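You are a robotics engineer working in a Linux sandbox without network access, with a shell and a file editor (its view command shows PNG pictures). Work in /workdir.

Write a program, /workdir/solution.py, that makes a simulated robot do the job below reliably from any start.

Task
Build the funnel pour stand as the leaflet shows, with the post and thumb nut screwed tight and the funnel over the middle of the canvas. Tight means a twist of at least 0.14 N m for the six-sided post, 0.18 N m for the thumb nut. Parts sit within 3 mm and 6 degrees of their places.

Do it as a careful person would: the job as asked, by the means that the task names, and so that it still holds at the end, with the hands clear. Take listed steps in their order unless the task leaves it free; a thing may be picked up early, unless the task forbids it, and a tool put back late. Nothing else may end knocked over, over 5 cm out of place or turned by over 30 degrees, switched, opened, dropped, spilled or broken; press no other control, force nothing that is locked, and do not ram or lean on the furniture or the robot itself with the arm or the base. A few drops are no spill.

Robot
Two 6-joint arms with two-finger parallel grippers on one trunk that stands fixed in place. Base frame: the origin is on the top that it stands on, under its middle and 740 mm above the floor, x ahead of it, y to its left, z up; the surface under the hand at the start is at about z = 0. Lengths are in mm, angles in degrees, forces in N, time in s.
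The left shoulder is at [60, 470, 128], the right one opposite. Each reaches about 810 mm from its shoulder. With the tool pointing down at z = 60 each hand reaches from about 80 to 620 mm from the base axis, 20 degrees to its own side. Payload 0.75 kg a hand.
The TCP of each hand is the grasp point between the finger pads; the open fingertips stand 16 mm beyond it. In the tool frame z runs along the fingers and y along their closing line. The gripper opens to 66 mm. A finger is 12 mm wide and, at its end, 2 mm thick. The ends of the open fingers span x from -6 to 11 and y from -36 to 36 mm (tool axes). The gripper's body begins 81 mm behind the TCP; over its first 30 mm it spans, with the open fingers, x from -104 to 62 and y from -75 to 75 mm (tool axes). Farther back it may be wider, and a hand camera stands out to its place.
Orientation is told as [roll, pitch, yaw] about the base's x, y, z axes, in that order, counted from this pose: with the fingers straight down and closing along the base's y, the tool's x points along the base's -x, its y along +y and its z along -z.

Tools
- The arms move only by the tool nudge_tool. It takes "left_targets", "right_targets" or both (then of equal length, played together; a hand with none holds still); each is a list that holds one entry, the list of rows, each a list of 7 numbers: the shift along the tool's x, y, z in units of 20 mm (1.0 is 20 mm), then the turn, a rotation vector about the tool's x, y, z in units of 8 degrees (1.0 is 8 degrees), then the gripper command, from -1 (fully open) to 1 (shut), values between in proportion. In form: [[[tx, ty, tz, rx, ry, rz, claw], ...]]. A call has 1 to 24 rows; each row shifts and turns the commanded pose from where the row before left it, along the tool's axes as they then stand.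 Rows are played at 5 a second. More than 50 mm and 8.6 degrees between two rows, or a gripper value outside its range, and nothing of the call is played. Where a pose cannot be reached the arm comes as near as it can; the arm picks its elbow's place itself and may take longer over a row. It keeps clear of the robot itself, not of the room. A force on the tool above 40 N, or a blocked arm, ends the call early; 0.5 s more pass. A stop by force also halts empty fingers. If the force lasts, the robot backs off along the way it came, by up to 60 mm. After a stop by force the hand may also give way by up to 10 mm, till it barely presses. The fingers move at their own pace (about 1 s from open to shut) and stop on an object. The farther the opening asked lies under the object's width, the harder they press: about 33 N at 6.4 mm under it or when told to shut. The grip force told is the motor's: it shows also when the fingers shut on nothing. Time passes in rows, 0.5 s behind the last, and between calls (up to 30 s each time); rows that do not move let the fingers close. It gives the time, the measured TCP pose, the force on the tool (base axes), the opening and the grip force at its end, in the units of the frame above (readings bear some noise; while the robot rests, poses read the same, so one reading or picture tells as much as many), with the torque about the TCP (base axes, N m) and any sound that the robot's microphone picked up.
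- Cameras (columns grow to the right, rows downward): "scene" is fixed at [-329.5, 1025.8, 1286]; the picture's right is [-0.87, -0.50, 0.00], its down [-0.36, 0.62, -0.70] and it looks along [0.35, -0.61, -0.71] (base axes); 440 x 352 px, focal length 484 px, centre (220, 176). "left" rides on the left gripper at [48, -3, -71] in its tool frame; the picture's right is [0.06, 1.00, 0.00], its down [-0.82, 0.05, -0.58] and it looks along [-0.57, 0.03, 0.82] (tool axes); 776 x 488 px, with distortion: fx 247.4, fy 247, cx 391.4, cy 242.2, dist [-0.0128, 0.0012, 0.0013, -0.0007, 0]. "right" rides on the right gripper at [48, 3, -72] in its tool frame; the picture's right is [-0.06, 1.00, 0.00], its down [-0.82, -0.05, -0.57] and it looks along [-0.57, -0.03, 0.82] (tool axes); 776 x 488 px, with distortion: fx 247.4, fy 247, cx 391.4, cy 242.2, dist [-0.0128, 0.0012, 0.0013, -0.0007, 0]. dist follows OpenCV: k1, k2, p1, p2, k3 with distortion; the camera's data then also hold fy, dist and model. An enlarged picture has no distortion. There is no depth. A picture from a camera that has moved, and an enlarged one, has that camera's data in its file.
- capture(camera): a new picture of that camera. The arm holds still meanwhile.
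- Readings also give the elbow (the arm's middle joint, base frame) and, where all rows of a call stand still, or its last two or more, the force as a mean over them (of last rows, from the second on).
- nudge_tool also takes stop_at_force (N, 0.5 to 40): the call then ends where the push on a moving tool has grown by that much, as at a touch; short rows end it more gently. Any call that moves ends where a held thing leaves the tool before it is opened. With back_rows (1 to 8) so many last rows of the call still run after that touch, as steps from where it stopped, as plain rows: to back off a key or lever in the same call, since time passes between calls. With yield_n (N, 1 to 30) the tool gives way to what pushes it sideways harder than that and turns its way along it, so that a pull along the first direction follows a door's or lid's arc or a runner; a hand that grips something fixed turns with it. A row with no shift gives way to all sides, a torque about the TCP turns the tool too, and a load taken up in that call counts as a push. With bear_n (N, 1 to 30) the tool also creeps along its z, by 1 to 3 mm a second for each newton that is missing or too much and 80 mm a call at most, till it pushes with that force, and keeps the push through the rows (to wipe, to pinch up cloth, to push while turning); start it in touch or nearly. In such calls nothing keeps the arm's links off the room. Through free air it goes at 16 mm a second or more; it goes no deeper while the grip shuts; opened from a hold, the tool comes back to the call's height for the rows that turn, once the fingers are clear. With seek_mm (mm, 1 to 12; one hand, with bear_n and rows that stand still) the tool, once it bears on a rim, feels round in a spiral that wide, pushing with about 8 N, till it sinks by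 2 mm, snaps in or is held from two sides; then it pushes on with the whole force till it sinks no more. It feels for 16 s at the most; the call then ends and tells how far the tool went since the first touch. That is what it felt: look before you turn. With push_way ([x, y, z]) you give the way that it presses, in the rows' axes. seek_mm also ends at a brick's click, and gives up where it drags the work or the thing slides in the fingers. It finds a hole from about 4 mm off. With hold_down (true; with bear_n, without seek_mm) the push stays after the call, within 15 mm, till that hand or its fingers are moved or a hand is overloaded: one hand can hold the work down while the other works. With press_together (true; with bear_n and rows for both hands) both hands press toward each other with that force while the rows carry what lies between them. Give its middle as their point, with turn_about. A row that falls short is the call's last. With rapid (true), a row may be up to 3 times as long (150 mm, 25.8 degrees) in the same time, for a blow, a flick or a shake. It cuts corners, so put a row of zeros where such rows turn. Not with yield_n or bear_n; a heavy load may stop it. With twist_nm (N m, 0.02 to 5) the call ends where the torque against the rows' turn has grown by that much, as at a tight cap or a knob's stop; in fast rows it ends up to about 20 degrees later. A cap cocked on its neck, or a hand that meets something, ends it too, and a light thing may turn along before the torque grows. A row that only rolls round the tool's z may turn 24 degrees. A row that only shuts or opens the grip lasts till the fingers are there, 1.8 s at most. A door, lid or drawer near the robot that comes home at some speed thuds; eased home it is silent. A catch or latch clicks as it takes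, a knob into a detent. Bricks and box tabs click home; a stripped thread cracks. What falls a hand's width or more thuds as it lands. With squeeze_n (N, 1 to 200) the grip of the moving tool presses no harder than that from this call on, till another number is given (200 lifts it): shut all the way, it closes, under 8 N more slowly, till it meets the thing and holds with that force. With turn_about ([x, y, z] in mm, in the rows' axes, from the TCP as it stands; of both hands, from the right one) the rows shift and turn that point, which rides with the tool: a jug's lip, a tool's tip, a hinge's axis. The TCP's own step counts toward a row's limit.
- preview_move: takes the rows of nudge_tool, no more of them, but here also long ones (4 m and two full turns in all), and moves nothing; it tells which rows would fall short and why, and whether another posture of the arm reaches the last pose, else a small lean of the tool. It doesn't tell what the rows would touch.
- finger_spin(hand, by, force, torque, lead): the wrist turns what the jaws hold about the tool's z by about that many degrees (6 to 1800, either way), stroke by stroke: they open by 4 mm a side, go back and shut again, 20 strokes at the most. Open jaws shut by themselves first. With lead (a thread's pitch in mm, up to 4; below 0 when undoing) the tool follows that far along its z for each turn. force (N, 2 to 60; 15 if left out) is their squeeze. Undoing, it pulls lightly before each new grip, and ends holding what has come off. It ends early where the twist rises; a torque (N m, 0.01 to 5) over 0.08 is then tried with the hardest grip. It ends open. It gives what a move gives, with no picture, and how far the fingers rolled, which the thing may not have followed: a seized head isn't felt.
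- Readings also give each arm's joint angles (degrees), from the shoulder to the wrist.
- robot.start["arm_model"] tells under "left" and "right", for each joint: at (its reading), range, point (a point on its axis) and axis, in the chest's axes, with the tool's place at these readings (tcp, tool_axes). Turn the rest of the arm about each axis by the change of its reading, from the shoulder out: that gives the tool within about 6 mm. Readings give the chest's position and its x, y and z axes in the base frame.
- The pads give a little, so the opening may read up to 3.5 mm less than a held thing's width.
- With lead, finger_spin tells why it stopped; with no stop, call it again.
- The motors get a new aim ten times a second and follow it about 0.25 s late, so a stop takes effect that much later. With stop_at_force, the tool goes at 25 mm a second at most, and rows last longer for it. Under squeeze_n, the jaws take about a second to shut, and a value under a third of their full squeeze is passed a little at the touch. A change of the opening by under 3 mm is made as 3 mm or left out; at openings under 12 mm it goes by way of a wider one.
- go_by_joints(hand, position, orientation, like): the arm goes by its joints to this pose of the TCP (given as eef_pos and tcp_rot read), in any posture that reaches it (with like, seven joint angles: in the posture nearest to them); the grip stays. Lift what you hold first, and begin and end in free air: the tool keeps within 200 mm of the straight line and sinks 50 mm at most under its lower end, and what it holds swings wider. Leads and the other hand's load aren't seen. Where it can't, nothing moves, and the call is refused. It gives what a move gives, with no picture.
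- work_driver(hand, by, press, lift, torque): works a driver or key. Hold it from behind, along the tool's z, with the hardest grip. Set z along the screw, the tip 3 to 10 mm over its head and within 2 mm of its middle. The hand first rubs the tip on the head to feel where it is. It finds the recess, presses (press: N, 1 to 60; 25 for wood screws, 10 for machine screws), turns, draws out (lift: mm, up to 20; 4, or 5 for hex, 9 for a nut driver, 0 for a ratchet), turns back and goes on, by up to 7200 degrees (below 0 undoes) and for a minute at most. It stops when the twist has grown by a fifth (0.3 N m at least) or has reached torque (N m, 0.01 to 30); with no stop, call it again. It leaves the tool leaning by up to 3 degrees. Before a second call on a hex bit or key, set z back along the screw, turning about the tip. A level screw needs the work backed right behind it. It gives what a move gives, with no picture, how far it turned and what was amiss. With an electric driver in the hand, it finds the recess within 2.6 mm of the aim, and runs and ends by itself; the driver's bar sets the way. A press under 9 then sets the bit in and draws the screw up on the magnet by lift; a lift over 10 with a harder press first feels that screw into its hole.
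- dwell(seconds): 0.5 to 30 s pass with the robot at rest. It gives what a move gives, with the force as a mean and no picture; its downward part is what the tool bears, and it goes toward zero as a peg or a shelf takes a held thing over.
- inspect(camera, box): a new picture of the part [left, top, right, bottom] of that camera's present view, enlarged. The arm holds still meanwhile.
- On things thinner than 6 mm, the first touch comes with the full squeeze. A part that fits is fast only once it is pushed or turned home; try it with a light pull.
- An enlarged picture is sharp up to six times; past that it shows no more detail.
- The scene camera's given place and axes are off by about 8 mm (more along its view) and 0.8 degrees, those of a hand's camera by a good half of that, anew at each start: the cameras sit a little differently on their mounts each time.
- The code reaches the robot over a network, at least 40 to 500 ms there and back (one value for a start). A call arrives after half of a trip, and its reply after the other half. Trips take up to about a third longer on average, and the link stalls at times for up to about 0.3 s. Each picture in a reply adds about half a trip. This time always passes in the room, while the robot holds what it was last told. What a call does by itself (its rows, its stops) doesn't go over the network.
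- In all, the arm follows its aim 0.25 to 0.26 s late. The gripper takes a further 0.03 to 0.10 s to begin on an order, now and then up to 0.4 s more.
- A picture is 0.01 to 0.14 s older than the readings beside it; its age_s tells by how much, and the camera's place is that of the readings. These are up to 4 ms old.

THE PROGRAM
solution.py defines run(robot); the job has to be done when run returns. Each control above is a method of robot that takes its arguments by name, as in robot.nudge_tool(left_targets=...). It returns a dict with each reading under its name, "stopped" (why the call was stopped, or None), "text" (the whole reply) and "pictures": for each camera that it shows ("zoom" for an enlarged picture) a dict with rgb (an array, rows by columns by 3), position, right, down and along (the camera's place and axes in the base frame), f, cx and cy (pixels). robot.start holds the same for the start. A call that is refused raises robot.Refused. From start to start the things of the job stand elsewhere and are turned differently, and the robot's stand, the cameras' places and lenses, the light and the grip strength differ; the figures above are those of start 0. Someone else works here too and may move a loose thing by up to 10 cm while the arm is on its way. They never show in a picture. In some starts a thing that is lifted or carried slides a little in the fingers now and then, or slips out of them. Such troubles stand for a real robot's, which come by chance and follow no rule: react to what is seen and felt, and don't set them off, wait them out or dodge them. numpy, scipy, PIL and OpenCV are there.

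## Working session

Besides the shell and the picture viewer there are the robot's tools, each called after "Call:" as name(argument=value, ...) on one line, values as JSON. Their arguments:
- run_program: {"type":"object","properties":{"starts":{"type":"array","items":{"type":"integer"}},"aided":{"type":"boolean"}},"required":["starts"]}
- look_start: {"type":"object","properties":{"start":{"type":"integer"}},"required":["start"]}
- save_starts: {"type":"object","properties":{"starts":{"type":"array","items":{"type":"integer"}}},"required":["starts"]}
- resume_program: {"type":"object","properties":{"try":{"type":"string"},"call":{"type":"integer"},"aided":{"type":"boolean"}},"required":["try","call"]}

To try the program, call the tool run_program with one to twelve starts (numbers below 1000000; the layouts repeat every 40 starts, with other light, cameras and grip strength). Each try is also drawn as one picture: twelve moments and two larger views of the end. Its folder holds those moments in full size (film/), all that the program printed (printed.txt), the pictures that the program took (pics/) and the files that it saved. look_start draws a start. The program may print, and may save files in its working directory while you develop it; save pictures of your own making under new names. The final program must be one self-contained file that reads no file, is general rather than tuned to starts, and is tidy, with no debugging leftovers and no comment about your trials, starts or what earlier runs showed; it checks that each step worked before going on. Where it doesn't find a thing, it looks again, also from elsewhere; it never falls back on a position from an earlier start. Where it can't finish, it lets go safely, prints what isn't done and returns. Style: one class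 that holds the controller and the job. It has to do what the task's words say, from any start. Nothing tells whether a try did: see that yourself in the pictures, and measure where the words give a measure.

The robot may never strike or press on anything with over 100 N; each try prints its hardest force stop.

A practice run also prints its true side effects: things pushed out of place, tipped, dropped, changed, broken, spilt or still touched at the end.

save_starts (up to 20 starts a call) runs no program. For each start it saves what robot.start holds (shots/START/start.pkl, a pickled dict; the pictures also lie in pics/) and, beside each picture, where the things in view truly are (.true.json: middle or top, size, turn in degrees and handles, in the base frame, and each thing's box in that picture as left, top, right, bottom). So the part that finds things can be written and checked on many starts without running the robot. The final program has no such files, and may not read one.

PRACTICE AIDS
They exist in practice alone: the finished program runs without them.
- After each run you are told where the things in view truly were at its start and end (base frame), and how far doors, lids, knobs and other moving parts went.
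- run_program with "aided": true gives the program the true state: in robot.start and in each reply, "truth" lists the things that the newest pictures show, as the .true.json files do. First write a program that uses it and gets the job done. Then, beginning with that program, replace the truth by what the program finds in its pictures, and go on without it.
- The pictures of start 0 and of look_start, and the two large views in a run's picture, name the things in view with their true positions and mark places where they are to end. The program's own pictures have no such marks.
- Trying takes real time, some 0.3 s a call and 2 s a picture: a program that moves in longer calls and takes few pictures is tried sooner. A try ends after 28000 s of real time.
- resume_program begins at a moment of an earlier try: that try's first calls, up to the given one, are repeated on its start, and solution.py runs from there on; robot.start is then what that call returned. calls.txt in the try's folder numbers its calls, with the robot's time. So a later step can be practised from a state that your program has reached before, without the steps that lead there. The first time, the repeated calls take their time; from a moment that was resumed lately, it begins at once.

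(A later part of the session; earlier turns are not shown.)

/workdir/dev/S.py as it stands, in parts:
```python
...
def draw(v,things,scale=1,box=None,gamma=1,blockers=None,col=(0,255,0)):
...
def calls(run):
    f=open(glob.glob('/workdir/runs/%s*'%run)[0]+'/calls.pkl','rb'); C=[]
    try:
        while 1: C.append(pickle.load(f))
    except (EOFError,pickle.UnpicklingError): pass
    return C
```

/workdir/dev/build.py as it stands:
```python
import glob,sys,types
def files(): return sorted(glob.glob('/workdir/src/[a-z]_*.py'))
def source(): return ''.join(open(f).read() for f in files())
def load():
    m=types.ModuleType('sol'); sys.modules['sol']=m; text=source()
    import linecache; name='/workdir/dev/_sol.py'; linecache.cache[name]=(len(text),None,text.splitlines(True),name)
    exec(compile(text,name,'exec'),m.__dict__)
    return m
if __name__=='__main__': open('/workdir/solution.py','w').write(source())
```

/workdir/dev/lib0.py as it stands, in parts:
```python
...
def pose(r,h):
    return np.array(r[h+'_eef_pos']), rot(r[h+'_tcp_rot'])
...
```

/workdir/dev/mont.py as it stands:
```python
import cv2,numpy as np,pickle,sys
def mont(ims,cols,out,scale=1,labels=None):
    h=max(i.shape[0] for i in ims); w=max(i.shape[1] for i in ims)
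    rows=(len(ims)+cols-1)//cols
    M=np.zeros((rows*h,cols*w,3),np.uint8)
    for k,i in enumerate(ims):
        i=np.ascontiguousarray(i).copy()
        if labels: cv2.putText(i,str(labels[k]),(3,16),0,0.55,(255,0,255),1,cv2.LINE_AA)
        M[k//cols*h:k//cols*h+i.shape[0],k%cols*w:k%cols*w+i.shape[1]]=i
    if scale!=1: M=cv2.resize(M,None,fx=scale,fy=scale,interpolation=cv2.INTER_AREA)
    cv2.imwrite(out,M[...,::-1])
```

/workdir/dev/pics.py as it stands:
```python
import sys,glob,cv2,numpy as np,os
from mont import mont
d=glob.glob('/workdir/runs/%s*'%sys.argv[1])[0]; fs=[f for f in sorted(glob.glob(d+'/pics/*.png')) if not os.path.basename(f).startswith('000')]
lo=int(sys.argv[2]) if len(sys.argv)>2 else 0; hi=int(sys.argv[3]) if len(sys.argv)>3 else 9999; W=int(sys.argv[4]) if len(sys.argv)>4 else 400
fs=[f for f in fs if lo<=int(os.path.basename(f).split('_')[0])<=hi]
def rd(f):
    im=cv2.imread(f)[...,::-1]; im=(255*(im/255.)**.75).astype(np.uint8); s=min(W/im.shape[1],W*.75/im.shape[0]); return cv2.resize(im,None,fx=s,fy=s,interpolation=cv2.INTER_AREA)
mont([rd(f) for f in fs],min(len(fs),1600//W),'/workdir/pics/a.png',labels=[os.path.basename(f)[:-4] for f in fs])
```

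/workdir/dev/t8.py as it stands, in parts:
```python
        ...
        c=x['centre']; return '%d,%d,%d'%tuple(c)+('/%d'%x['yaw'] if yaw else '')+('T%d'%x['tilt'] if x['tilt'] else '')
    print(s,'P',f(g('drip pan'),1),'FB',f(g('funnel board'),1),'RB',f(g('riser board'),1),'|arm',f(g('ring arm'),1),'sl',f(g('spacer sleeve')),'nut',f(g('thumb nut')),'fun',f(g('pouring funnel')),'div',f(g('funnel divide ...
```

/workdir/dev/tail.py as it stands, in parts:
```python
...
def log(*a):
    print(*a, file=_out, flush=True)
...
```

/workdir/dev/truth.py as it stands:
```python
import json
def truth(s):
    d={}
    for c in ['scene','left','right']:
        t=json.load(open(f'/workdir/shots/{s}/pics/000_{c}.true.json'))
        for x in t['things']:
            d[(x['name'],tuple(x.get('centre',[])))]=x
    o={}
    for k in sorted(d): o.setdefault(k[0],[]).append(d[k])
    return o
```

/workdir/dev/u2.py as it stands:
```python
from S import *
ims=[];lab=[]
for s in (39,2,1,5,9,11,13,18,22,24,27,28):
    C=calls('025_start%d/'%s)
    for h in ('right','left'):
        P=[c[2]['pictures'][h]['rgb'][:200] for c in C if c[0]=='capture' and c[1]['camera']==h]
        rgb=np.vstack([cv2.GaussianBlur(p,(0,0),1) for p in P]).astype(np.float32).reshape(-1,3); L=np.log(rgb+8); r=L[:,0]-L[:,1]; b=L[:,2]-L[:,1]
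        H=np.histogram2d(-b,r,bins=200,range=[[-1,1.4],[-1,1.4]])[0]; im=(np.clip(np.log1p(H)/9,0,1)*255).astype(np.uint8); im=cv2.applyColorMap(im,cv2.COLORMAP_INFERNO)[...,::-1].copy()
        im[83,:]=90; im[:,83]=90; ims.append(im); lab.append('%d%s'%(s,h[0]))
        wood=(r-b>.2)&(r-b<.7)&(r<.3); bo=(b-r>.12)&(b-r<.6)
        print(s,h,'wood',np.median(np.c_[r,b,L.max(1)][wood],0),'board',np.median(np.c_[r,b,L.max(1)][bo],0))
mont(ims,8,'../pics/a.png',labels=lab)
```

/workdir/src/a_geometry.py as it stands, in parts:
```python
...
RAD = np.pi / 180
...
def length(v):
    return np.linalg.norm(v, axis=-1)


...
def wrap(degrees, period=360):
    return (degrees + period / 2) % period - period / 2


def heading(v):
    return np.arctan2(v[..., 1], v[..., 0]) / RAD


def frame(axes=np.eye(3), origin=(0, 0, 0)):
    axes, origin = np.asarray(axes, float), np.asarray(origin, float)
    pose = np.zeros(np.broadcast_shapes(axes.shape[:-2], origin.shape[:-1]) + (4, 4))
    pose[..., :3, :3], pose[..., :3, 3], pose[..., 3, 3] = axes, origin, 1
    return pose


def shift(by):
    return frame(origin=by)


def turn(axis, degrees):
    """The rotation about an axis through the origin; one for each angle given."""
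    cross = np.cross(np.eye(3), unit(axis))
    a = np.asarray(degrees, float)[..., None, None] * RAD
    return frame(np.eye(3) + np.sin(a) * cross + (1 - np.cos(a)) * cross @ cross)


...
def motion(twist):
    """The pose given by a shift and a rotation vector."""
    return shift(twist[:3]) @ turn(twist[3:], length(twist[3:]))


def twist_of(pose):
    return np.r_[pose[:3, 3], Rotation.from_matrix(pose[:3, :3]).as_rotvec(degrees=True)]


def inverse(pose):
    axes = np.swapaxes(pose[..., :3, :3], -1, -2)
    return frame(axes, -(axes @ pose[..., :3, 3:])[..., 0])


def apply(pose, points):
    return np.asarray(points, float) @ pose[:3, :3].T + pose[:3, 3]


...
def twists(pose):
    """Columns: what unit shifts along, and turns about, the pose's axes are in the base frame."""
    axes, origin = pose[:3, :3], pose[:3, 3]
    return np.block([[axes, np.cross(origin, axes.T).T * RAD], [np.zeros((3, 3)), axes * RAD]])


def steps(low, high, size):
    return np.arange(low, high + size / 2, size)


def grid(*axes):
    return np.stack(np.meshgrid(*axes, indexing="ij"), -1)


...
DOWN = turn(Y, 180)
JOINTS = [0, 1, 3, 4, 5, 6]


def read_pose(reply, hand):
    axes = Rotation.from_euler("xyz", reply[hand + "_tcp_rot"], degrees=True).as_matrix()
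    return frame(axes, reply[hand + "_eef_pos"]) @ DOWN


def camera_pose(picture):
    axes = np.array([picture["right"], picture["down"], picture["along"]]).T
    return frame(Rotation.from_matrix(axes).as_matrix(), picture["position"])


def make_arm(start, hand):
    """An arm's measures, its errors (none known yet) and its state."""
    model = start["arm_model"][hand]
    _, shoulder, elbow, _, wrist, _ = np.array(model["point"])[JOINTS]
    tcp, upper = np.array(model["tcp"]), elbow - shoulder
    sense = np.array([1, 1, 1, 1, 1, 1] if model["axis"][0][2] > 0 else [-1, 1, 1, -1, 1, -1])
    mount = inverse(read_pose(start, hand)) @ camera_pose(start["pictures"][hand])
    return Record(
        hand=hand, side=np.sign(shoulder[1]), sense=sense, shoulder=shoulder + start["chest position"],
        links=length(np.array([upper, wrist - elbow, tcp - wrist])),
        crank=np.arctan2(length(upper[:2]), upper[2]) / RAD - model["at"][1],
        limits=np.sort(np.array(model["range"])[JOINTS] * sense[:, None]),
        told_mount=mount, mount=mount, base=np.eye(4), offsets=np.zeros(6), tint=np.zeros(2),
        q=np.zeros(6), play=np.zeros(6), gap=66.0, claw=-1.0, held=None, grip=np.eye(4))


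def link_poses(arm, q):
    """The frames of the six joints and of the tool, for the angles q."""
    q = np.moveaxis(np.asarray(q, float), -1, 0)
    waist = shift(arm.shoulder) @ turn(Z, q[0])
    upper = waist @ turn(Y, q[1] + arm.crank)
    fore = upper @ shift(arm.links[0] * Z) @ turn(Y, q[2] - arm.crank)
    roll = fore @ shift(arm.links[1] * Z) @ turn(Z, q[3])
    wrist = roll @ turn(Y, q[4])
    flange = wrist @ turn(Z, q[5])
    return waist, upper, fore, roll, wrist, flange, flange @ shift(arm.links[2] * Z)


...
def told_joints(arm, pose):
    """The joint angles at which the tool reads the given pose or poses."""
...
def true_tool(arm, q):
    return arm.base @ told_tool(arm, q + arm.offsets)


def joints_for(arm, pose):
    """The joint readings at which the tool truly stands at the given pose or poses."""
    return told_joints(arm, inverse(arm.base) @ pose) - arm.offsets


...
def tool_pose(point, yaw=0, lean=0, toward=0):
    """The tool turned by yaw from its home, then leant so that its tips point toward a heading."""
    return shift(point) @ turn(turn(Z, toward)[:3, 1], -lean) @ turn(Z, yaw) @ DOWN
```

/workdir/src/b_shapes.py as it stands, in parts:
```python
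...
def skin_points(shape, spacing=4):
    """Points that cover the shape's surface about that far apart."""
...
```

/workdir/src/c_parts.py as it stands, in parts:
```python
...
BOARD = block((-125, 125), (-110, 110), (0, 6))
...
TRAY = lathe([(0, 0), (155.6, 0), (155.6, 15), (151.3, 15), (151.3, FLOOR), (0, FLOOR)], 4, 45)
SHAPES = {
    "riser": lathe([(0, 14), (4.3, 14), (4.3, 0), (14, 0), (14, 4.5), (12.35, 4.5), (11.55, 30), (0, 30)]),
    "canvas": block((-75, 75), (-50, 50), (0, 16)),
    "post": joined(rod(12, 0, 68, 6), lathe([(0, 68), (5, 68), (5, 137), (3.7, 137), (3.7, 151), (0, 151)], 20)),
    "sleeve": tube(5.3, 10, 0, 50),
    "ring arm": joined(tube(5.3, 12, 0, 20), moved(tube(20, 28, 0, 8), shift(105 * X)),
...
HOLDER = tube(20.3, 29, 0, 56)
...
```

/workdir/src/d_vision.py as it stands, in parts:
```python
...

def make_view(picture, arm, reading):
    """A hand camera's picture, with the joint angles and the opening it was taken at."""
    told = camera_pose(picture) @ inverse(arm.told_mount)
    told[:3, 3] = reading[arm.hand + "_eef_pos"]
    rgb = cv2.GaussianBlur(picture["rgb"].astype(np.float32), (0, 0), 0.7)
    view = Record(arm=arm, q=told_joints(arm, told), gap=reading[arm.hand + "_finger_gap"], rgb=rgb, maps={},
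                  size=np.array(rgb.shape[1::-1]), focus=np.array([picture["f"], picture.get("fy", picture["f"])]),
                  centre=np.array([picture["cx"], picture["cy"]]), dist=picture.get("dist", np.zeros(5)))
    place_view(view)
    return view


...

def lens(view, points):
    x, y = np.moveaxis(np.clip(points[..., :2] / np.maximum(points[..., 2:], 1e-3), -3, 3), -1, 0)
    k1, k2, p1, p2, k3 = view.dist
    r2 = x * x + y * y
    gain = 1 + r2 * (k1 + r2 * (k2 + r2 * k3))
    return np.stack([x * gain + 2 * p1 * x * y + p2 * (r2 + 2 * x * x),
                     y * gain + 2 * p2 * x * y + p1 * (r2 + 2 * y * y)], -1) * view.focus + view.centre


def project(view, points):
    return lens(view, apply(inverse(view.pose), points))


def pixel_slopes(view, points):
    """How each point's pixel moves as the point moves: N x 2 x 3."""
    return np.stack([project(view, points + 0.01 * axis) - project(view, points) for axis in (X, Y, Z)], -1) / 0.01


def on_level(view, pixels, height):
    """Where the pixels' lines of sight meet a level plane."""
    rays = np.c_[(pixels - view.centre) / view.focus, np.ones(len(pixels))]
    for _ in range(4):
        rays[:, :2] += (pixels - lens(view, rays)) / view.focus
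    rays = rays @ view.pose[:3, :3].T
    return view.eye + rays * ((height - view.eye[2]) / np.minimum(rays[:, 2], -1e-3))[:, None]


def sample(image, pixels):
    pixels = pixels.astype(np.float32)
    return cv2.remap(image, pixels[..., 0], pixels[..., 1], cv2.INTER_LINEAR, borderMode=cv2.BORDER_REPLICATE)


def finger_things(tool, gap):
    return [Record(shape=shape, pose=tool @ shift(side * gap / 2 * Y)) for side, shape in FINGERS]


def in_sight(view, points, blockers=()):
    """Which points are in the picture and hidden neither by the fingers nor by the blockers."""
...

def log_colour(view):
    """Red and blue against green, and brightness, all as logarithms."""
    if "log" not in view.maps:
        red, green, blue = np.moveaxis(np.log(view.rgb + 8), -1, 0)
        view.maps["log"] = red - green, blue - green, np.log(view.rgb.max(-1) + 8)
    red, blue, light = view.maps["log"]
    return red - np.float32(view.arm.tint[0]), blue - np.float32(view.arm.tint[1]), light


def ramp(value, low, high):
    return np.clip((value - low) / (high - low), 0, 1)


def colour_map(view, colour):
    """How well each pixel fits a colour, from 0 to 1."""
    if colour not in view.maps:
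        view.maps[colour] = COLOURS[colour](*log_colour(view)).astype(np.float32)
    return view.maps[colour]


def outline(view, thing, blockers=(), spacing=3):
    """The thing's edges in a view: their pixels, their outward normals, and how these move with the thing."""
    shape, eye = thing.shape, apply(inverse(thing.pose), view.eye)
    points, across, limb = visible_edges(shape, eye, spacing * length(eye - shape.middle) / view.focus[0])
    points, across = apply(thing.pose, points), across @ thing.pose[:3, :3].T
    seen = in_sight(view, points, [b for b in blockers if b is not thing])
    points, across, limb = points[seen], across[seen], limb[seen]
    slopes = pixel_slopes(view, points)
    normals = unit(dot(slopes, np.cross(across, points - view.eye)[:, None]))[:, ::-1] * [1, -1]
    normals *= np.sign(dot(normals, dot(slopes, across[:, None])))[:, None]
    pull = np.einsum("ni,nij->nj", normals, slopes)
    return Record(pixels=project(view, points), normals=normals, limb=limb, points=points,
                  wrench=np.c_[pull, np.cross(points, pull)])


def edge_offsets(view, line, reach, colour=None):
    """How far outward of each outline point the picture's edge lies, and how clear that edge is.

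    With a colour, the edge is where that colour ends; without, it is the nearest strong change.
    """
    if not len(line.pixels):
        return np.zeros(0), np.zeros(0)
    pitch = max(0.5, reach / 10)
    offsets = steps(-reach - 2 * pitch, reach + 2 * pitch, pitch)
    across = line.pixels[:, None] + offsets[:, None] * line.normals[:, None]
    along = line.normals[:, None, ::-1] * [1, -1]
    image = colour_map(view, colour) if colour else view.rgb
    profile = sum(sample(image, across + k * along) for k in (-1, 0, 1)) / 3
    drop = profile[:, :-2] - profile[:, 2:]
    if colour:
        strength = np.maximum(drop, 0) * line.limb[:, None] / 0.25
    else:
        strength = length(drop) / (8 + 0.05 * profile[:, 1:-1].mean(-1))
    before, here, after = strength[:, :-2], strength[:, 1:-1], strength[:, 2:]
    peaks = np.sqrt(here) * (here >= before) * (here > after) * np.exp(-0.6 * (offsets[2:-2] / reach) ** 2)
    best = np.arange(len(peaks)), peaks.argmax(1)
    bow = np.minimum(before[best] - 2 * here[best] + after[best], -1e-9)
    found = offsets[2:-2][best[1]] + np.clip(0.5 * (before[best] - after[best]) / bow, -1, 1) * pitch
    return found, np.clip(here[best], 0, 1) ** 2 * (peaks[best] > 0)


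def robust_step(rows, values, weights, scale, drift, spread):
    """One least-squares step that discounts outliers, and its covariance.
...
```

View /workdir/pics/a.png

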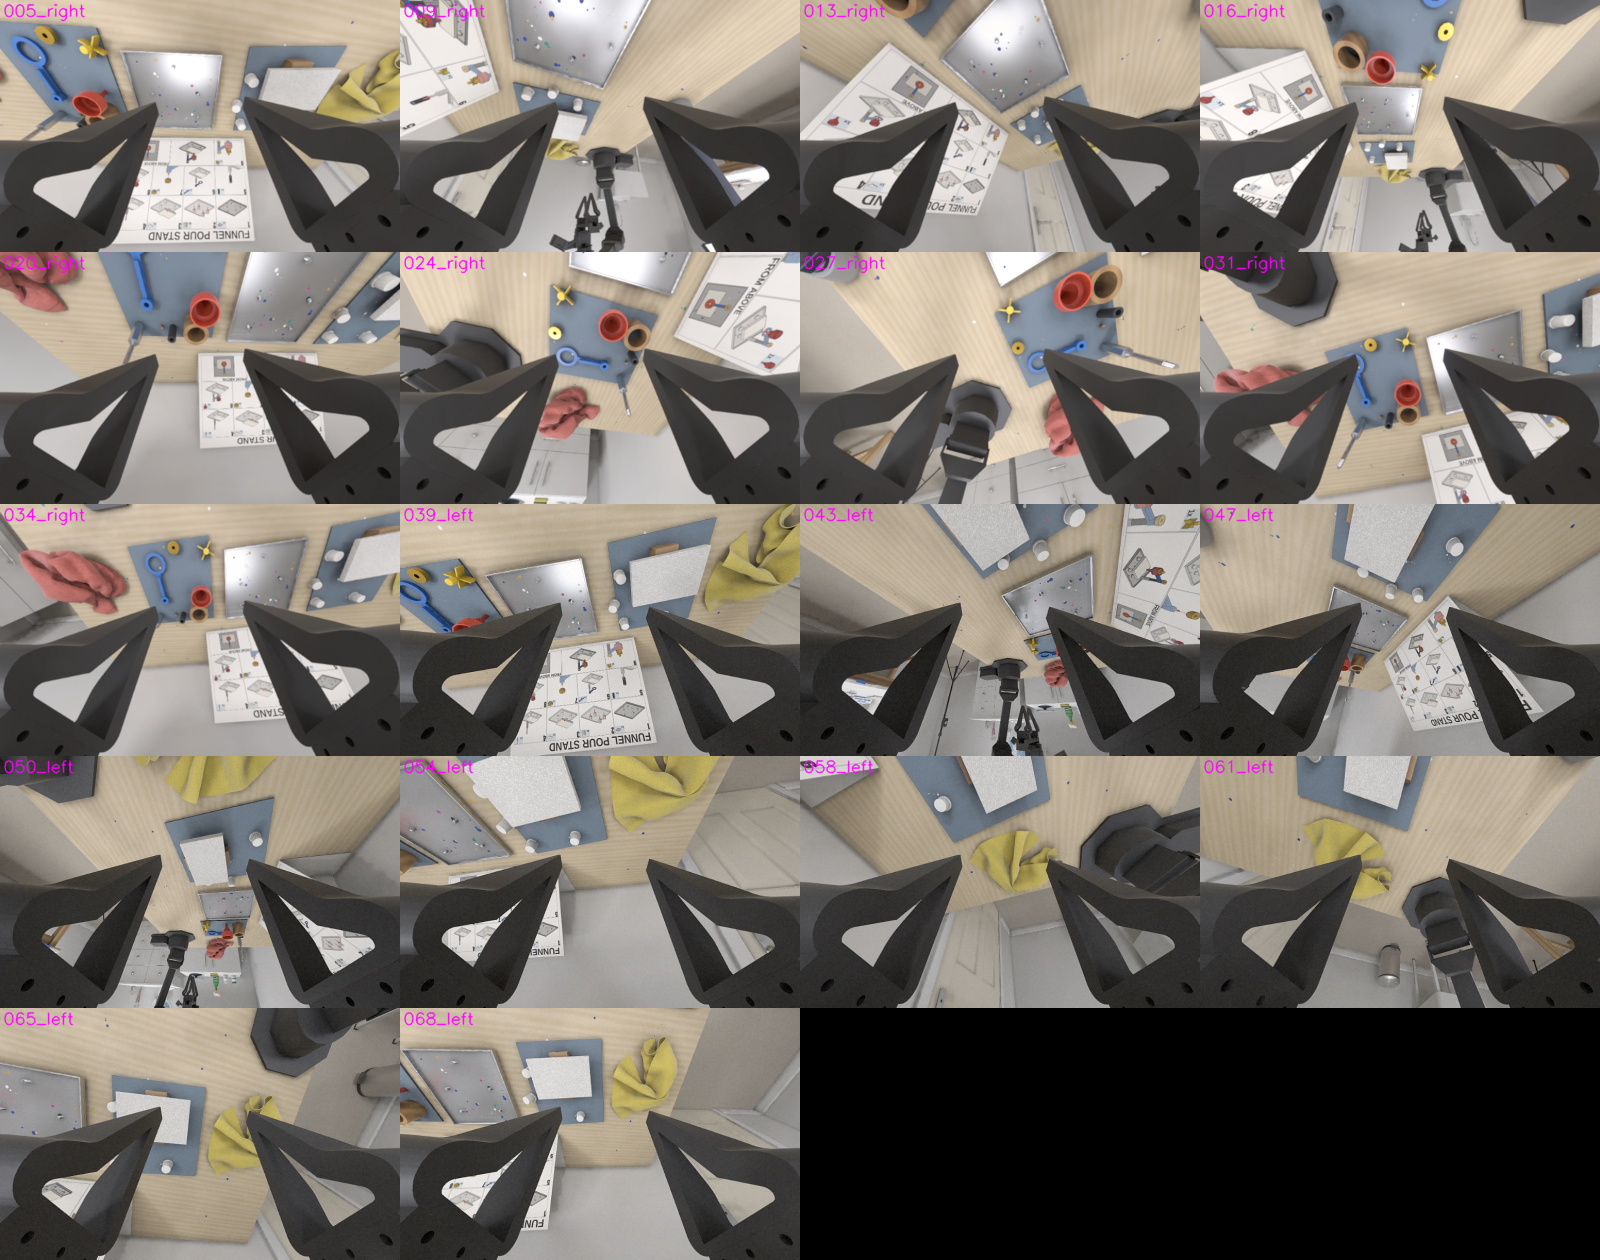

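```bash
cd /workdir/dev; sed -i "s#glob.glob('/workdir/runs/%s\*'%run)\[0\]+'/calls.pkl'#(glob.glob('/workdir/runs/%s'%run) or glob.glob('/workdir/runs/%s*'%run))[0]+'/calls.pkl'#" S.py; sed -i "s#d=glob.glob('/workdir/runs/%s\*'%sys.argv\[1\])\[0\]#d=sorted(glob.glob('/workdir/runs/%s*'%sys.argv[1]))[0]#" pics.py; python3 u2.py
```

```text
39 right wood [ 0.09 -0.19  5.23] board [-0.13  0.1   4.83]
39 left wood [ 0.14 -0.22  5.16] board [-0.08  0.07  4.7 ]
2 right wood [ 0.09 -0.19  5.3 ] board [-0.13  0.1   4.98]
2 left wood [ 0.1  -0.2   5.34] board [-0.12  0.09  4.94]
1 right wood [ 0.07 -0.2   5.41] board [-0.16  0.08  5.02]
1 left wood [ 0.07 -0.21  5.34] board [-0.15  0.07  4.92]
5 right wood [ 0.15 -0.3   5.28] board [-0.16  0.19  4.73]
5 left wood [ 0.16 -0.3   5.32] board [-0.11  0.17  4.78]
9 right wood [ 0.1  -0.18  5.26] board [-0.12  0.11  4.91]
9 left wood [ 0.11 -0.19  5.18] board [-0.11  0.11  4.77]
11 right wood [ 0.15 -0.24  5.35] board [-0.08  0.05  4.92]
11 left wood [ 0.08 -0.17  5.31] board [-0.14  0.12  4.98]
13 right wood [ 0.15 -0.26  5.25] board [-0.09  0.06  4.76]
13 left wood [ 0.13 -0.23  5.22] board [-0.09  0.06  4.75]
18 right wood [ 0.11 -0.28  5.11] board [-0.11  0.03  4.69]
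18 left wood [ 0.13 -0.3   5.19] board [-0.12  0.14  4.68]
22 right wood [ 0.15 -0.26  5.35] board [-0.13  0.22  4.93]
22 left wood [ 0.18 -0.27  5.23] board [-0.09  0.21  4.76]
24 right wood [ 0.15 -0.25  5.38] board [-0.08  0.06  4.88]
24 left wood [ 0.18 -0.27  5.3 ] board [-0.08  0.17  4.89]
27 right wood [ 0.1  -0.24  5.24] board [-0.12  0.05  4.83]
27 left wood [ 0.1  -0.24  5.23] board [-0.12  0.05  4.75]
28 right wood [ 0.11 -0.17  5.28] board [-0.11  0.13  4.87]
28 left wood [ 0.1  -0.18  5.15] board [-0.12  0.12  4.73]
```

View /workdir/pics/a.png

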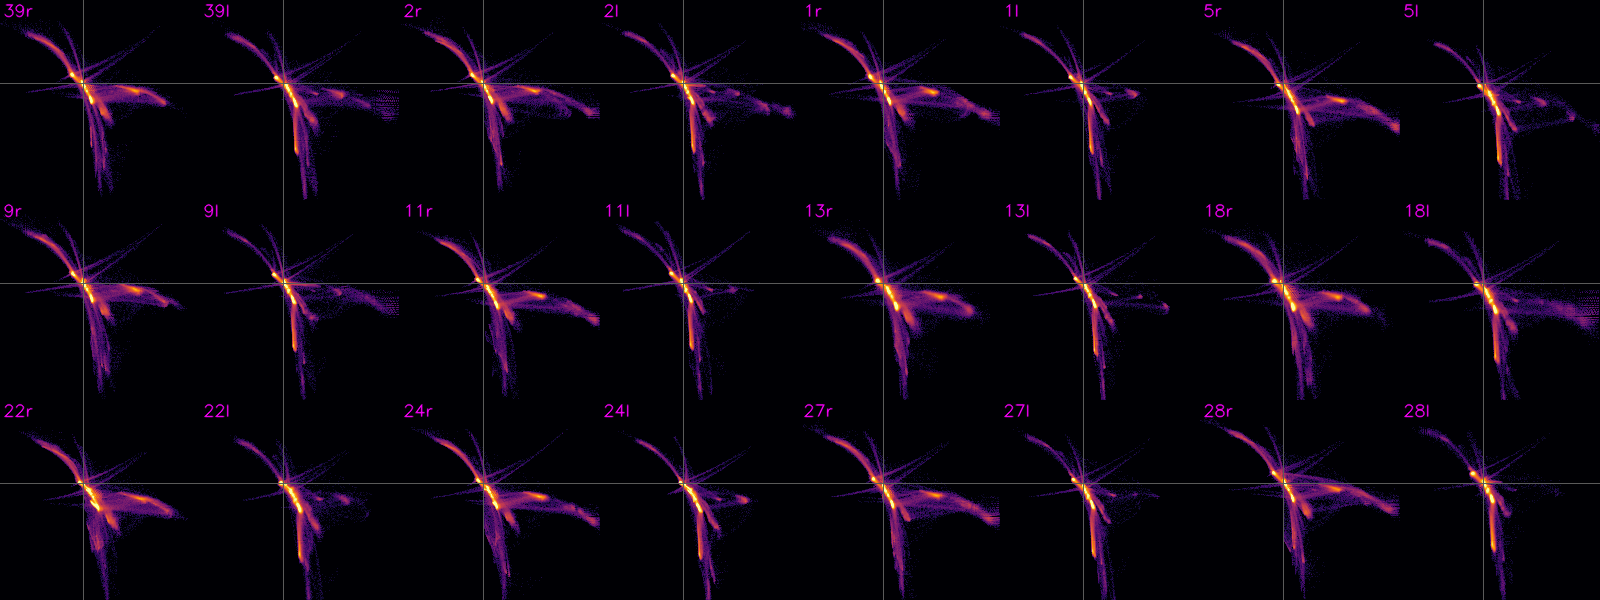

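```bash
cd /workdir; python3 - <<'E'
import re
p='src/a_geometry.py'; s=open(p).read()
old=s[s.index('def make_arm'):s.index('def link_poses')]
new='''def camera_lens(picture):
    return Record(size=np.array(picture["rgb"].shape[1::-1]), centre=np.array([picture["cx"], picture["cy"]]),
                  focus=np.array([picture["f"], picture.get("fy", picture["f"])]), dist=picture.get("dist", np.zeros(5)))


def make_arm(start, hand):
    """An arm's measures, its errors (none known yet) and its state."""
    model, picture = start["arm_model"][hand], start["pictures"][hand]
    _, shoulder, elbow, _, wrist, _ = np.array(model["point"])[JOINTS]
    tcp, upper = np.array(model["tcp"]), elbow - shoulder
    sense = np.array([1, 1, 1, 1, 1, 1] if model["axis"][0][2] > 0 else [-1, 1, 1, -1, 1, -1])
    arm = Record(
        hand=hand, side=np.sign(shoulder[1]), shoulder=shoulder + start["chest position"],
        links=length(np.array([upper, wrist - elbow, tcp - wrist])),
        crank=np.arctan2(length(upper[:2]), upper[2]) / RAD - model["at"][1],
        limits=np.sort(np.array(model["range"])[JOINTS] * sense[:, None]),
        told_mount=inverse(read_pose(start, hand)) @ camera_pose(picture), lens=camera_lens(picture),
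        tint=np.zeros(3), play=np.zeros(6), claw=-1.0, held=None, grip=np.eye(4))
    set_errors(arm, np.zeros(18))
    return arm


def set_errors(arm, errors):
    """Six joint offsets, the twist of the arm's foot and the twist of its camera on the mount."""
    arm.errors, arm.offsets = errors, errors[:6]
    arm.base = shift(arm.shoulder) @ motion(errors[6:12]) @ shift(-arm.shoulder)
    arm.mount = arm.told_mount @ motion(errors[12:])


'''
s=s.replace(old,new); open(p,'w').write(s)

p='src/d_vision.py'; s=open(p).read()
old=s[s.index('def make_view'):s.index('def lens')]
new='''def viewpoint(arm, q, gap, lens=None):
    view = Record(arm=arm, q=q, gap=gap, **vars(lens or arm.lens))
    place_view(view)
    return view


def make_view(picture, arm, reading):
    """A hand camera's picture, with the joint angles and the opening it was taken at."""
    told = camera_pose(picture) @ inverse(arm.told_mount)
    told[:3, 3] = reading[arm.hand + "_eef_pos"]
    view = viewpoint(arm, told_joints(arm, told), reading[arm.hand + "_finger_gap"], camera_lens(picture))
    view.rgb = cv2.GaussianBlur(picture["rgb"], (0, 0), 0.7)
    return view


def place_view(view):
    view.tool = true_tool(view.arm, view.q)
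    view.pose = view.tool @ view.arm.mount
    view.eye = view.pose[:3, 3]


'''
s=s.replace(old,new)
old=s[s.index('def lens'):s.index('def pixel_slopes')]
new='''def project(view, points):
    points = apply(inverse(view.pose), points)
    x, y = np.moveaxis(np.clip(points[..., :2] / np.maximum(points[..., 2:], 1e-3), -3, 3), -1, 0)
    k1, k2, p1, p2, k3 = view.dist
    r2 = x * x + y * y
    gain = 1 + r2 * (k1 + r2 * (k2 + r2 * k3))
    return np.stack([x * gain + 2 * p1 * x * y + p2 * (r2 + 2 * x * x),
                     y * gain + 2 * p2 * x * y + p1 * (r2 + 2 * y * y)], -1) * view.focus + view.centre


'''
s=s.replace(old,new)
old=s[s.index('def on_level'):s.index('def finger_things')]
new='''def sample(view, pixels):
    """The picture's colours at these pixels."""
    places = np.resize(pixels.astype(np.float32), (pixels.size // 2048 + 1, 1024, 2))
    found = cv2.remap(view.rgb, places, None, cv2.INTER_LINEAR, borderMode=cv2.BORDER_REPLICATE)
    return found.reshape(-1, 3)[:pixels.size // 2].reshape(*pixels.shape[:-1], 3).astype(np.float32)


'''
s=s.replace(old,new)
old=s[s.index('def log_colour'):s.index('def outline')]
new='''def log_colour(rgb):
    """Red and blue against green, and brightness, all as logarithms."""
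    red, green, blue = np.moveaxis(np.log(rgb + 8), -1, 0)
    return np.stack([red - green, blue - green, np.maximum(np.maximum(red, green), blue)], -1)


def likeness(view, rgb, colour):
    """How well colours from this view fit a colour class, from 0 to 1."""
    return colour(*np.moveaxis(log_colour(rgb) - view.arm.tint, -1, 0))


def find_tint(views):
    """A camera's colour cast, taken from the wood of the table."""
    spots = grid(steps(80, 500, 10), steps(-450, 450, 10), [0]).reshape(-1, 3)
    seen = np.vstack([log_colour(sample(view, project(view, spots[in_sight(view, spots)]))) for view in views])
    seen = seen[(seen[:, 0] < 0.3) & (seen[:, 1] > -0.5)]
    warmth = seen[:, 0] - seen[:, 1]
    return np.median(seen[abs(warmth - np.percentile(warmth, 80)) < 0.05], axis=0) - WOOD


'''
s=s.replace(old,new)
s=s.replace('''    image = colour_map(view, colour) if colour else view.rgb
    profile = sum(sample(image, across + k * along) for k in (-1, 0, 1)) / 3
    drop = profile[:, :-2] - profile[:, 2:]
    if colour:
        strength = np.maximum(drop, 0) * line.limb[:, None] / 0.25
    else:
        strength = length(drop) / (8 + 0.05 * profile[:, 1:-1].mean(-1))
''','''    profile = sum(sample(view, across + k * along) for k in (-1, 0, 1)) / 3
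    if colour:
        profile = likeness(view, profile, colour)
        strength = np.maximum(profile[:, :-2] - profile[:, 2:], 0) * line.limb[:, None] / 0.25
    else:
        strength = length(profile[:, :-2] - profile[:, 2:]) / (8 + 0.05 * profile[:, 1:-1].mean(-1))
''')
s+='''

def error_twists(view):
    """Columns: how each of its arm's 18 errors moves the view's camera."""
    arm = view.arm
    links = link_poses(arm, view.q + arm.offsets)
    joints = [twists(arm.base @ link)[:, axis] for link, axis in zip(links, (5, 4, 4, 5, 4, 5))]
    return np.c_[np.transpose(joints), twists(shift(arm.shoulder)), twists(view.pose)]


def calibrate(arms, marks, views, reaches):
    """Fits the arms' errors, and the places of things that lie flat, to those things' outlines."""
    spread = np.r_[np.tile(ERROR_SPREAD, len(arms)), np.tile([50, 50, 10], len(marks))]
    first = 18 * len(arms)
    for reach in reaches:
        rows, values, weights = [], [], []
        for view in views:
            slot, slopes = 18 * [arm.hand for arm in arms].index(view.arm.hand), error_twists(view)
            for k, mark in enumerate(marks):
                line = outline(view, mark, spacing=6)
                offsets, clear = edge_offsets(view, line, reach, mark.colour if reach > 2 else None)
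                row = np.zeros((len(offsets), len(spread)))
                row[:, slot:slot + 18] = -line.wrench @ slopes
                row[:, first + 3 * k:first + 3 * k + 3] = line.wrench @ twists(mark.pose)[:, [0, 1, 5]]
                rows.append(row), values.append(offsets), weights.append(0.1 * clear)
        drift = np.concatenate([arm.errors for arm in arms] + [np.zeros(3 * len(marks))])
        step, _ = robust_step(np.vstack(rows), np.concatenate(values), np.concatenate(weights), reach / 5, drift, spread)
        for arm, change in zip(arms, step[:first].reshape(-1, 18)):
            set_errors(arm, arm.errors + change)
        for mark, (x, y, yaw) in zip(marks, step[first:].reshape(-1, 3)):
            mark.pose = mark.pose @ shift((x, y, 0)) @ turn(Z, yaw)
        for view in views:
            place_view(view)
'''
open(p,'w').write(s)
p='src/a_geometry.py'; s=open(p).read()
s=s.replace('''def frame(axes''','''def ramp(value, low, high):
    return np.clip((value - low) / (high - low), 0, 1)


def frame(axes''',1)
s=s.replace('''JOINTS = [0, 1, 3, 4, 5, 6]
''','''JOINTS = [0, 1, 3, 4, 5, 6]
ERROR_SPREAD = np.repeat([2.5, 2.5, 5, 0.3, 1.5, 0.5], 3) + 7 * (np.arange(18) == 14)
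''')
open(p,'w').write(s)
p='src/c_parts.py'; s=open(p).read()
s=s[:s.index('COLOURS')]+'WOOD = np.array([0.09, -0.19, 5.25])\n'
open(p,'w').write(s)
E
cd dev; cat >> S.py <<'E'
from truth import truth
RUNS=(39,2,1,5,9,11,13,18,22,24,27,28)
def survey(run):
    C=calls(run); st=C[0][2]; arms={h:make_arm(st,h) for h in ('left','right')}; V=[make_view(st['pictures'][h],arms[h],st) for h in ('right','left')]
    for p,c in zip(C,C[1:]):
        if c[0]=='capture': V.append(make_view(c[2]['pictures'][c[1]['camera']],arms[c[1]['camera']],p[2]))
    return arms,V
E
cat > u3.py <<'E'
from S import *
board=lambda r,b,l: ramp(b-r,-.2,.15)
pan=lambda r,b,l: ramp(b-r,-.22,-.08)*ramp(b-r,.17,.1)
def vote(views,points,colour):
    total=np.zeros(len(points)); count=np.zeros(len(points))
    for v in views:
        seen=in_sight(v,points); total[seen]+=likeness(v,sample(v,project(v,points[seen])),colour)-.5; count+=seen
    return total/np.maximum(count,1)
def slab(views,shape,colour,xs,ys,yaws=(0,)):
    G=grid(steps(0,700,10),steps(-700,700,10),[8])[:,:,0]; m=vote(views,G.reshape(-1,3),colour).reshape(G.shape[:2]).astype(np.float32)
    half=shape.corners.max(0)[:2]; best=None
    for yaw in yaws:
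        K=grid(steps(-200,200,10),steps(-200,200,10),[0])[:,:,0]; d=(abs(apply(turn(Z,-yaw),K))[...,:2]-half).max(-1)
        k=(d<0)/(d<0).sum()-((d>=0)&(d<25))/((d>=0)&(d<25)).sum()
        sc=cv2.filter2D(m,-1,k.astype(np.float32),borderType=cv2.BORDER_CONSTANT); sc[(G[...,0]<xs[0])|(G[...,0]>xs[1])|(G[...,1]<ys[0])|(G[...,1]>ys[1])]=-9
        i=np.unravel_index(sc.argmax(),sc.shape)
        if best is None or sc[i]>best[0]: best=sc[i],shift(G[i]*[1,1,0])@turn(Z,yaw)
    return Record(shape=shape,colour=colour,pose=best[1],score=best[0])
def cal(run):
    arms,V=survey(run); B={}
    for h,a in arms.items():
        vs=[v for v in V if v.arm is a]; a.tint=find_tint(vs[:1]); t0=a.tint
        order=[vs[0],vs[9]]+vs[8:0:-1]
        b=B[h]=slab(order[:1],BOARD,board,(150,550),sorted((a.side*100,a.side*500)))
        calibrate([a],[b],order[:1],(40,30,20,10,6))
        for n in range(2,11): calibrate([a],[b],order[:n],(40,25,12,6) if n<5 else (15,6))
        a.tint=find_tint(vs)
    P=slab(V,TRAY,pan,(150,450),(-200,200),steps(-45,40,5))
    calibrate(list(arms.values()),[*B.values(),P],V,(25,15,10,6,4,3,2,1.5,1.5))
    return arms,V,B,P
if __name__=='__main__':
  for s in RUNS:
    t=time.time(); arms,V,B,P=cal('025_start%d'%s); T=truth(s)
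    A=np.array([m.pose[:2,3] for m in (B['right'],B['left'],P)]); W=np.array([T[n][0]['centre'][:2] for n in ('funnel board','riser board','drip pan')])
    a,w=A-A.mean(0),W-W.mean(0); th=np.arctan2((a[:,0]*w[:,1]-a[:,1]*w[:,0]).sum(),(a*w).sum())/RAD; R=turn(Z,th)[:2,:2]
    yaws=[wrap(heading(m.pose[:3,0])+th-T[n][0]['yaw'],90) for m,n in zip((B['right'],B['left'],P),('funnel board','riser board','drip pan'))]
    res=[]
    for v in V:
        o=np.hstack([np.array(edge_offsets(v,outline(v,m),2)) for m in (*B.values(),P)]); res.append(np.median(abs(o[0][o[1]>.5])))
    print(s,'shift',(A-W).mean(0),'%.1f'%th,'resid',(a@R.T-w).ravel().round(1),'yaw',np.round(yaws,1),'px %.2f %.2f'%(np.median(res),max(res)),'%.0fs'%(time.time()-t))
    if s in (39,2):
        ref=pickle.load(open('007_start%d.cal'%s,'rb'))
        for h,arm in arms.items():
            r=Record(**vars(arm)); r.offsets,r.base,r.mount,_=ref[h]
            Ts=np.array([tool_pose([x,y*arm.side,z],yaw) for x,y in ((200,300),(450,300),(300,0),(380,60),(200,0)) for z in (30,150) for yaw in (-70,0,70)])
            q=joints_for(r,Ts); D=np.array([twist_of(x@inverse(y)) for x,y in zip(true_tool(arm,q),Ts)]); D[:,:3]=true_tool(arm,q)[:,:3,3]-Ts[:,:3,3]
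            print('   ',h,'mean',D.mean(0),'std',D.std(0),'mount',twist_of(inverse(arm.mount)@r.mount))
    pickle.dump(({h:(a.errors,a.tint) for h,a in arms.items()},[m.pose for m in (B['right'],B['left'],P)]),open('025_%d.cal'%s,'wb'))
E
python3 u3.py
```

```text
39 shift [ 7.27 -5.39] 0.7 resid [ 0.  -0.8  0.   0.9 -0.1 -0.1] yaw [-0.  0.  0.] px 0.31 0.50 2s
    left mean [ 8.07 -4.4  -0.29 -0.24 -0.15 -0.63] std [1.63 1.11 0.42 0.02 0.02 0.  ] mount [ 0.98 -0.77  0.44 -0.05 -0.11 -0.14]
    right mean [ 5.34 -6.25  1.    0.12  0.1  -0.71] std [1.82 1.12 0.53 0.01 0.02 0.02] mount [-0.17  0.4  -0.05  0.02  0.    0.08]
2 shift [ 0.76 -0.24] 0.0 resid [ 0.  -0.8  0.   0.8 -0.   0. ] yaw [-0.  0.  0.] px 0.35 0.48 2s
    left mean [ 0.25  0.65 -0.04 -0.1  -0.02  0.06] std [0.28 0.28 0.38 0.04 0.01 0.03] mount [ 0.17 -0.18  0.77 -0.   -0.01 -0.1 ]
    right mean [ 0.75 -0.83  0.98  0.02 -0.02 -0.07] std [0.27 0.1  0.33 0.01 0.03 0.01] mount [ 0.17  0.89  0.23  0.15 -0.05  0.03]
1 shift [-2.98  1.23] -0.1 resid [-0.  -0.8 -0.   0.8  0.1  0. ] yaw [0. 0. 0.] px 0.31 0.42 2s
5 shift [ 2.43 -2.48] 0.4 resid [-0.  -0.9  0.   1.   0.  -0.1] yaw [ 0.  -0.4  0.5] px 0.30 0.43 2s
9 shift [-1.95  0.1 ] 0.1 resid [-0.1 -0.7 -0.1  0.6  0.3  0.1] yaw [-0.   0.3  0. ] px 0.29 0.39 2s
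11 shift [-6.55 -2.51] 0.4 resid [ 0.  -0.9  0.1  0.9 -0.1 -0. ] yaw [0.  0.  0.5] px 0.31 0.51 2s
13 shift [-0.22  3.22] -0.4 resid [ 0.  -1.   0.1  0.7 -0.1  0.3] yaw [-0.   0.  -0.5] px 0.28 0.42 2s
18 shift [2.24 3.5 ] -0.4 resid [ 0.1 -0.7  0.1  0.9 -0.2 -0.2] yaw [-0.   0.   0.3] px 0.24 0.35 2s
22 shift [-0.87 -3.34] 0.6 resid [ 0.2 -0.6  0.3  0.7 -0.5 -0.1] yaw [ 0.  -0.1  0.2] px 0.33 0.47 2s
24 shift [-0.28  3.38] -0.6 resid [ 0.1 -0.6  0.1  0.8 -0.2 -0.1] yaw [-0.   0.   0.2] px 0.27 0.54 2s
27 shift [-1.81  1.81] -0.3 resid [ 0.1 -0.5  0.1  0.7 -0.2 -0.1] yaw [0.  0.  0.5] px 0.27 0.46 2s
28 shift [0.29 3.56] -0.6 resid [ 0.  -0.5  0.   0.8 -0.1 -0.3] yaw [ 0.  -0.4  0. ] px 0.34 0.48 2s
```

```bash
cd /workdir/dev; cat >> S.py <<'E'
def calibrated(s):
    arms,V=survey('025_start%d'%s); A,M=pickle.load(open('/workdir/dev/025_%d.cal'%s,'rb'))
    for h,a in arms.items(): set_errors(a,A[h][0]); a.tint=A[h][1]
    for v in V: place_view(v)
    return arms,V,M
E
cat > u4.py <<'E'
from S import *
from u3 import board,pan
import collections
D=collections.defaultdict(list)
for s in RUNS[:6]:
    arms,V,M=calibrated(s)
    for v in V:
        for n,sh,p,col in (('board',BOARD,M[0],board),('board',BOARD,M[1],board),('pan',TRAY,M[2],pan)):
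            l=outline(v,Record(shape=sh,pose=p)); o,c=edge_offsets(v,l,2); o2,c2=edge_offsets(v,l,3,col); loc=apply(inverse(p),l.points)
            for k in range(len(o)):
                key=(n,round(loc[k,2]),round(abs(loc[k,:2]).max()) if n=='pan' else 0,bool(l.limb[k]))
                if c[k]>.3: D[key+('g',)].append(o[k])
                if c2[k]>.3: D[key+('c',)].append(o2[k])
for k in sorted(D):
    if len(D[k])>300: print(k,len(D[k]),np.percentile(D[k],[10,25,50,75,90]))
v=V[2]; T=[Record(shape=sh,pose=p) for sh,p in zip((BOARD,BOARD,TRAY),M)]
u=project(v,apply(M[2],[[110,110,10],[-110,110,10],[110,-110,10],[-110,-110,10]])); w=project(v,apply(M[0],[[125,110,3],[-125,110,3]]))
mont([draw(v,T,8,[a-25,b-20,a+25,b+20]) for a,b in np.r_[u,w]],3,'../pics/a.png')
E
python3 u4.py
```

```text
('board', 0, 0, True, 'c') 4077 [-2.01 -1.63 -1.22 -0.79 -0.47]
('board', 0, 0, True, 'g') 4226 [-0.8  -0.48 -0.23  0.05  0.34]
('board', 6, 0, False, 'g') 4142 [-0.71 -0.35  0.08  0.46  1.08]
('board', 6, 0, True, 'c') 16421 [-0.8  -0.63 -0.46 -0.28 -0.1 ]
('board', 6, 0, True, 'g') 17443 [-0.29 -0.1   0.03  0.2   0.42]
('pan', 0, 110, True, 'c') 1084 [-3.06 -2.82 -1.77 -0.71  0.56]
('pan', 0, 110, True, 'g') 2083 [-1.84 -1.04 -0.45  0.74  1.91]
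('pan', 8, 107, False, 'g') 9009 [-1.21 -0.41  0.03  0.35  0.65]
('pan', 15, 107, False, 'g') 12222 [-1.32 -0.5  -0.04  0.37  0.89]
('pan', 15, 110, False, 'g') 3167 [-0.38 -0.17  0.02  0.18  0.38]
('pan', 15, 110, True, 'c') 9972 [-0.13  0.16  0.52  0.84  1.11]
('pan', 15, 110, True, 'g') 10043 [-1.57 -1.   -0.32  0.18  0.63]
```

View /workdir/pics/a.png

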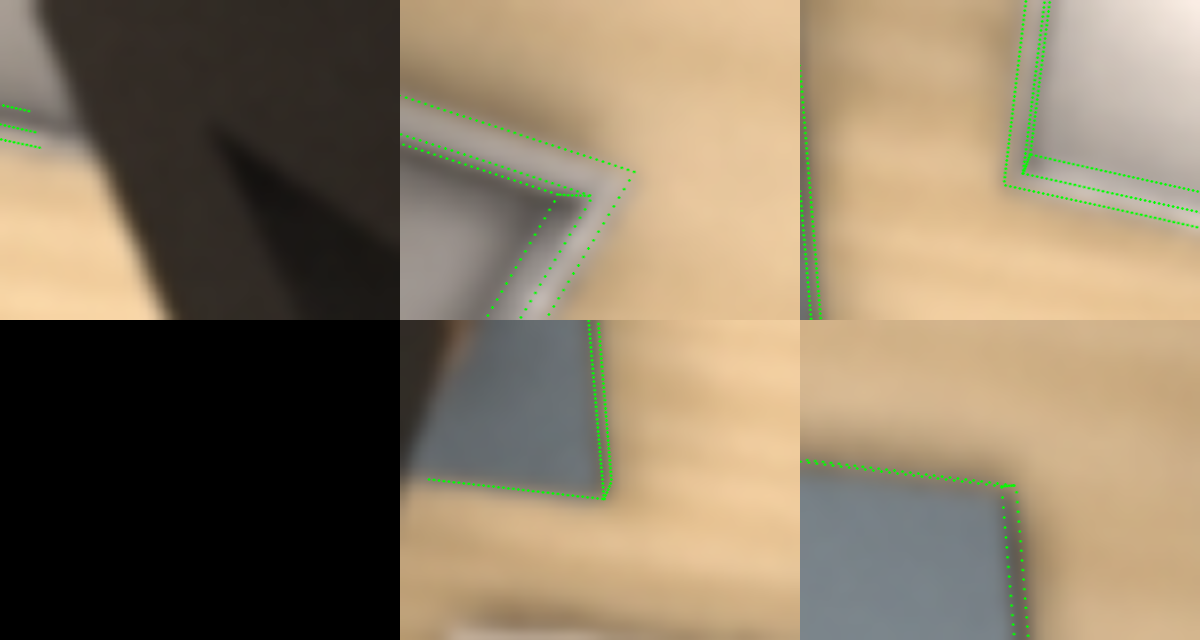

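```bash
cd /workdir/dev; cat >> S.py <<'E'
NAMES={'riser':'canvas riser','canvas':'small canvas','post':'six-sided post','sleeve':'spacer sleeve','ring arm':'ring arm','nut':'thumb nut','funnel':'pouring funnel','divider':'funnel divider'}
def to_ours(s,M):
    T=truth(s); A=np.array([m[:2,3] for m in M[:2]]); W=np.array([T[n][0]['centre'][:2] for n in ('funnel board','riser board')])
    th=heading(A[1]-A[0])-heading(W[1]-W[0]); return shift([*A.mean(0),0])@turn(Z,th)@shift([*-W.mean(0),0])
E
cat > u5.py <<'E'
from S import *
import collections
D=collections.defaultdict(list)
for s in RUNS:
    arms,V,M=calibrated(s); F=to_ours(s,M); T=truth(s); things=[]
    for n,m in NAMES.items():
        for x in T.get(m,[]):
            if x['tilt']: continue
            p=F@shift(x['centre'])@turn(Z,x['yaw']+(-90 if n=='ring arm' else 0))@shift(-SHAPES[n].middle); things.append(Record(name=n,shape=SHAPES[n],pose=p))
    things+=[Record(name='holder',shape=HOLDER,pose=M[0]@shift([75,60,6])),Record(name='board',shape=BOARD,pose=M[0]),Record(name='board',shape=BOARD,pose=M[1]),Record(name='pan',shape=TRAY,pose=M[2])]
    for t in things:
        P=skin_points(t.shape,4 if t.shape.radius<100 else 15); P=apply(t.pose,P)
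        for v in V:
            if length(v.eye-t.pose[:3,3])>450: continue
            l=outline(v,t,spacing=1); ok=in_sight(v,P,[u for u in things if u is not t]); u=project(v,P[ok])
            if len(u)==0 or l.limb.sum()==0: continue
            u=u[cKDTree(l.pixels[l.limb]).query(u)[0]>1.2]; D[t.name].append(log_colour(sample(v,u))-v.arm.tint)
for k,x in D.items():
    x=np.vstack(x); print('%-9s'%k,'r',np.percentile(x[:,0],[5,25,50,75,95]),'b',np.percentile(x[:,1],[5,25,50,75,95]),'b-r',np.percentile(x[:,1]-x[:,0],[5,25,50,75,95]),'l',np.percentile(x[:,2],[5,25,50,75,95]))
E
python3 u5.py
```

```text
riser     r [-0.03 -0.01 -0.01  0.    0.02] b [-0.05 -0.03 -0.02 -0.01  0.01] b-r [-0.06 -0.03 -0.02  0.    0.03] l [4.67 5.03 5.25 5.41 5.49]
canvas    r [-0.01 -0.    0.    0.    0.01] b [-0.04 -0.03 -0.02 -0.02 -0.  ] b-r [-0.04 -0.03 -0.03 -0.01  0.01] l [5.2  5.3  5.35 5.41 5.46]
post      r [-0.17 -0.15 -0.05 -0.    0.07] b [-0.14 -0.01  0.06  0.12  0.15] b-r [-0.21 -0.    0.12  0.26  0.32] l [4.27 4.44 4.6  4.82 5.14]
sleeve    r [-0.09 -0.06 -0.03 -0.    0.07] b [-0.11 -0.    0.03  0.06  0.08] b-r [-0.17  0.    0.06  0.11  0.16] l [3.26 3.66 3.87 4.04 4.34]
ring arm  r [-0.63 -0.53 -0.47 -0.39 -0.27] b [0.38 0.46 0.51 0.54 0.6 ] b-r [0.66 0.85 0.97 1.06 1.22] l [4.44 4.79 5.07 5.2  5.34]
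divider   r [0.05 0.12 0.16 0.19 0.22] b [-1.31 -1.07 -0.87 -0.71 -0.52] b-r [-1.51 -1.25 -1.02 -0.83 -0.6 ] l [4.54 4.9  5.14 5.34 5.49]
holder    r [0.18 0.22 0.25 0.28 0.32] b [-0.43 -0.37 -0.33 -0.29 -0.19] b-r [-0.74 -0.64 -0.58 -0.52 -0.38] l [3.86 4.43 4.72 5.02 5.22]
board     r [-0.15 -0.14 -0.13 -0.12 -0.06] b [0.04 0.09 0.1  0.11 0.12] b-r [0.09 0.21 0.23 0.24 0.26] l [4.41 4.64 4.75 4.85 4.98]
pan       r [-0.06 -0.02 -0.01  0.    0.03] b [-0.04 -0.01  0.01  0.02  0.07] b-r [-0.06 -0.01  0.01  0.04  0.13] l [4.73 4.9  5.09 5.36 5.52]
nut       r [-0.02  0.11  0.19  0.22  0.29] b [-1.06 -0.95 -0.84 -0.66 -0.28] b-r [-1.34 -1.17 -1.03 -0.78 -0.29] l [4.31 5.   5.25 5.38 5.51]
funnel    r [0.68 0.9  1.01 1.2  1.3 ] b [-0.41 -0.33 -0.25 -0.2  -0.11] b-r [-1.7  -1.52 -1.25 -1.1  -0.84] l [4.45 4.73 4.94 5.11 5.27]
```

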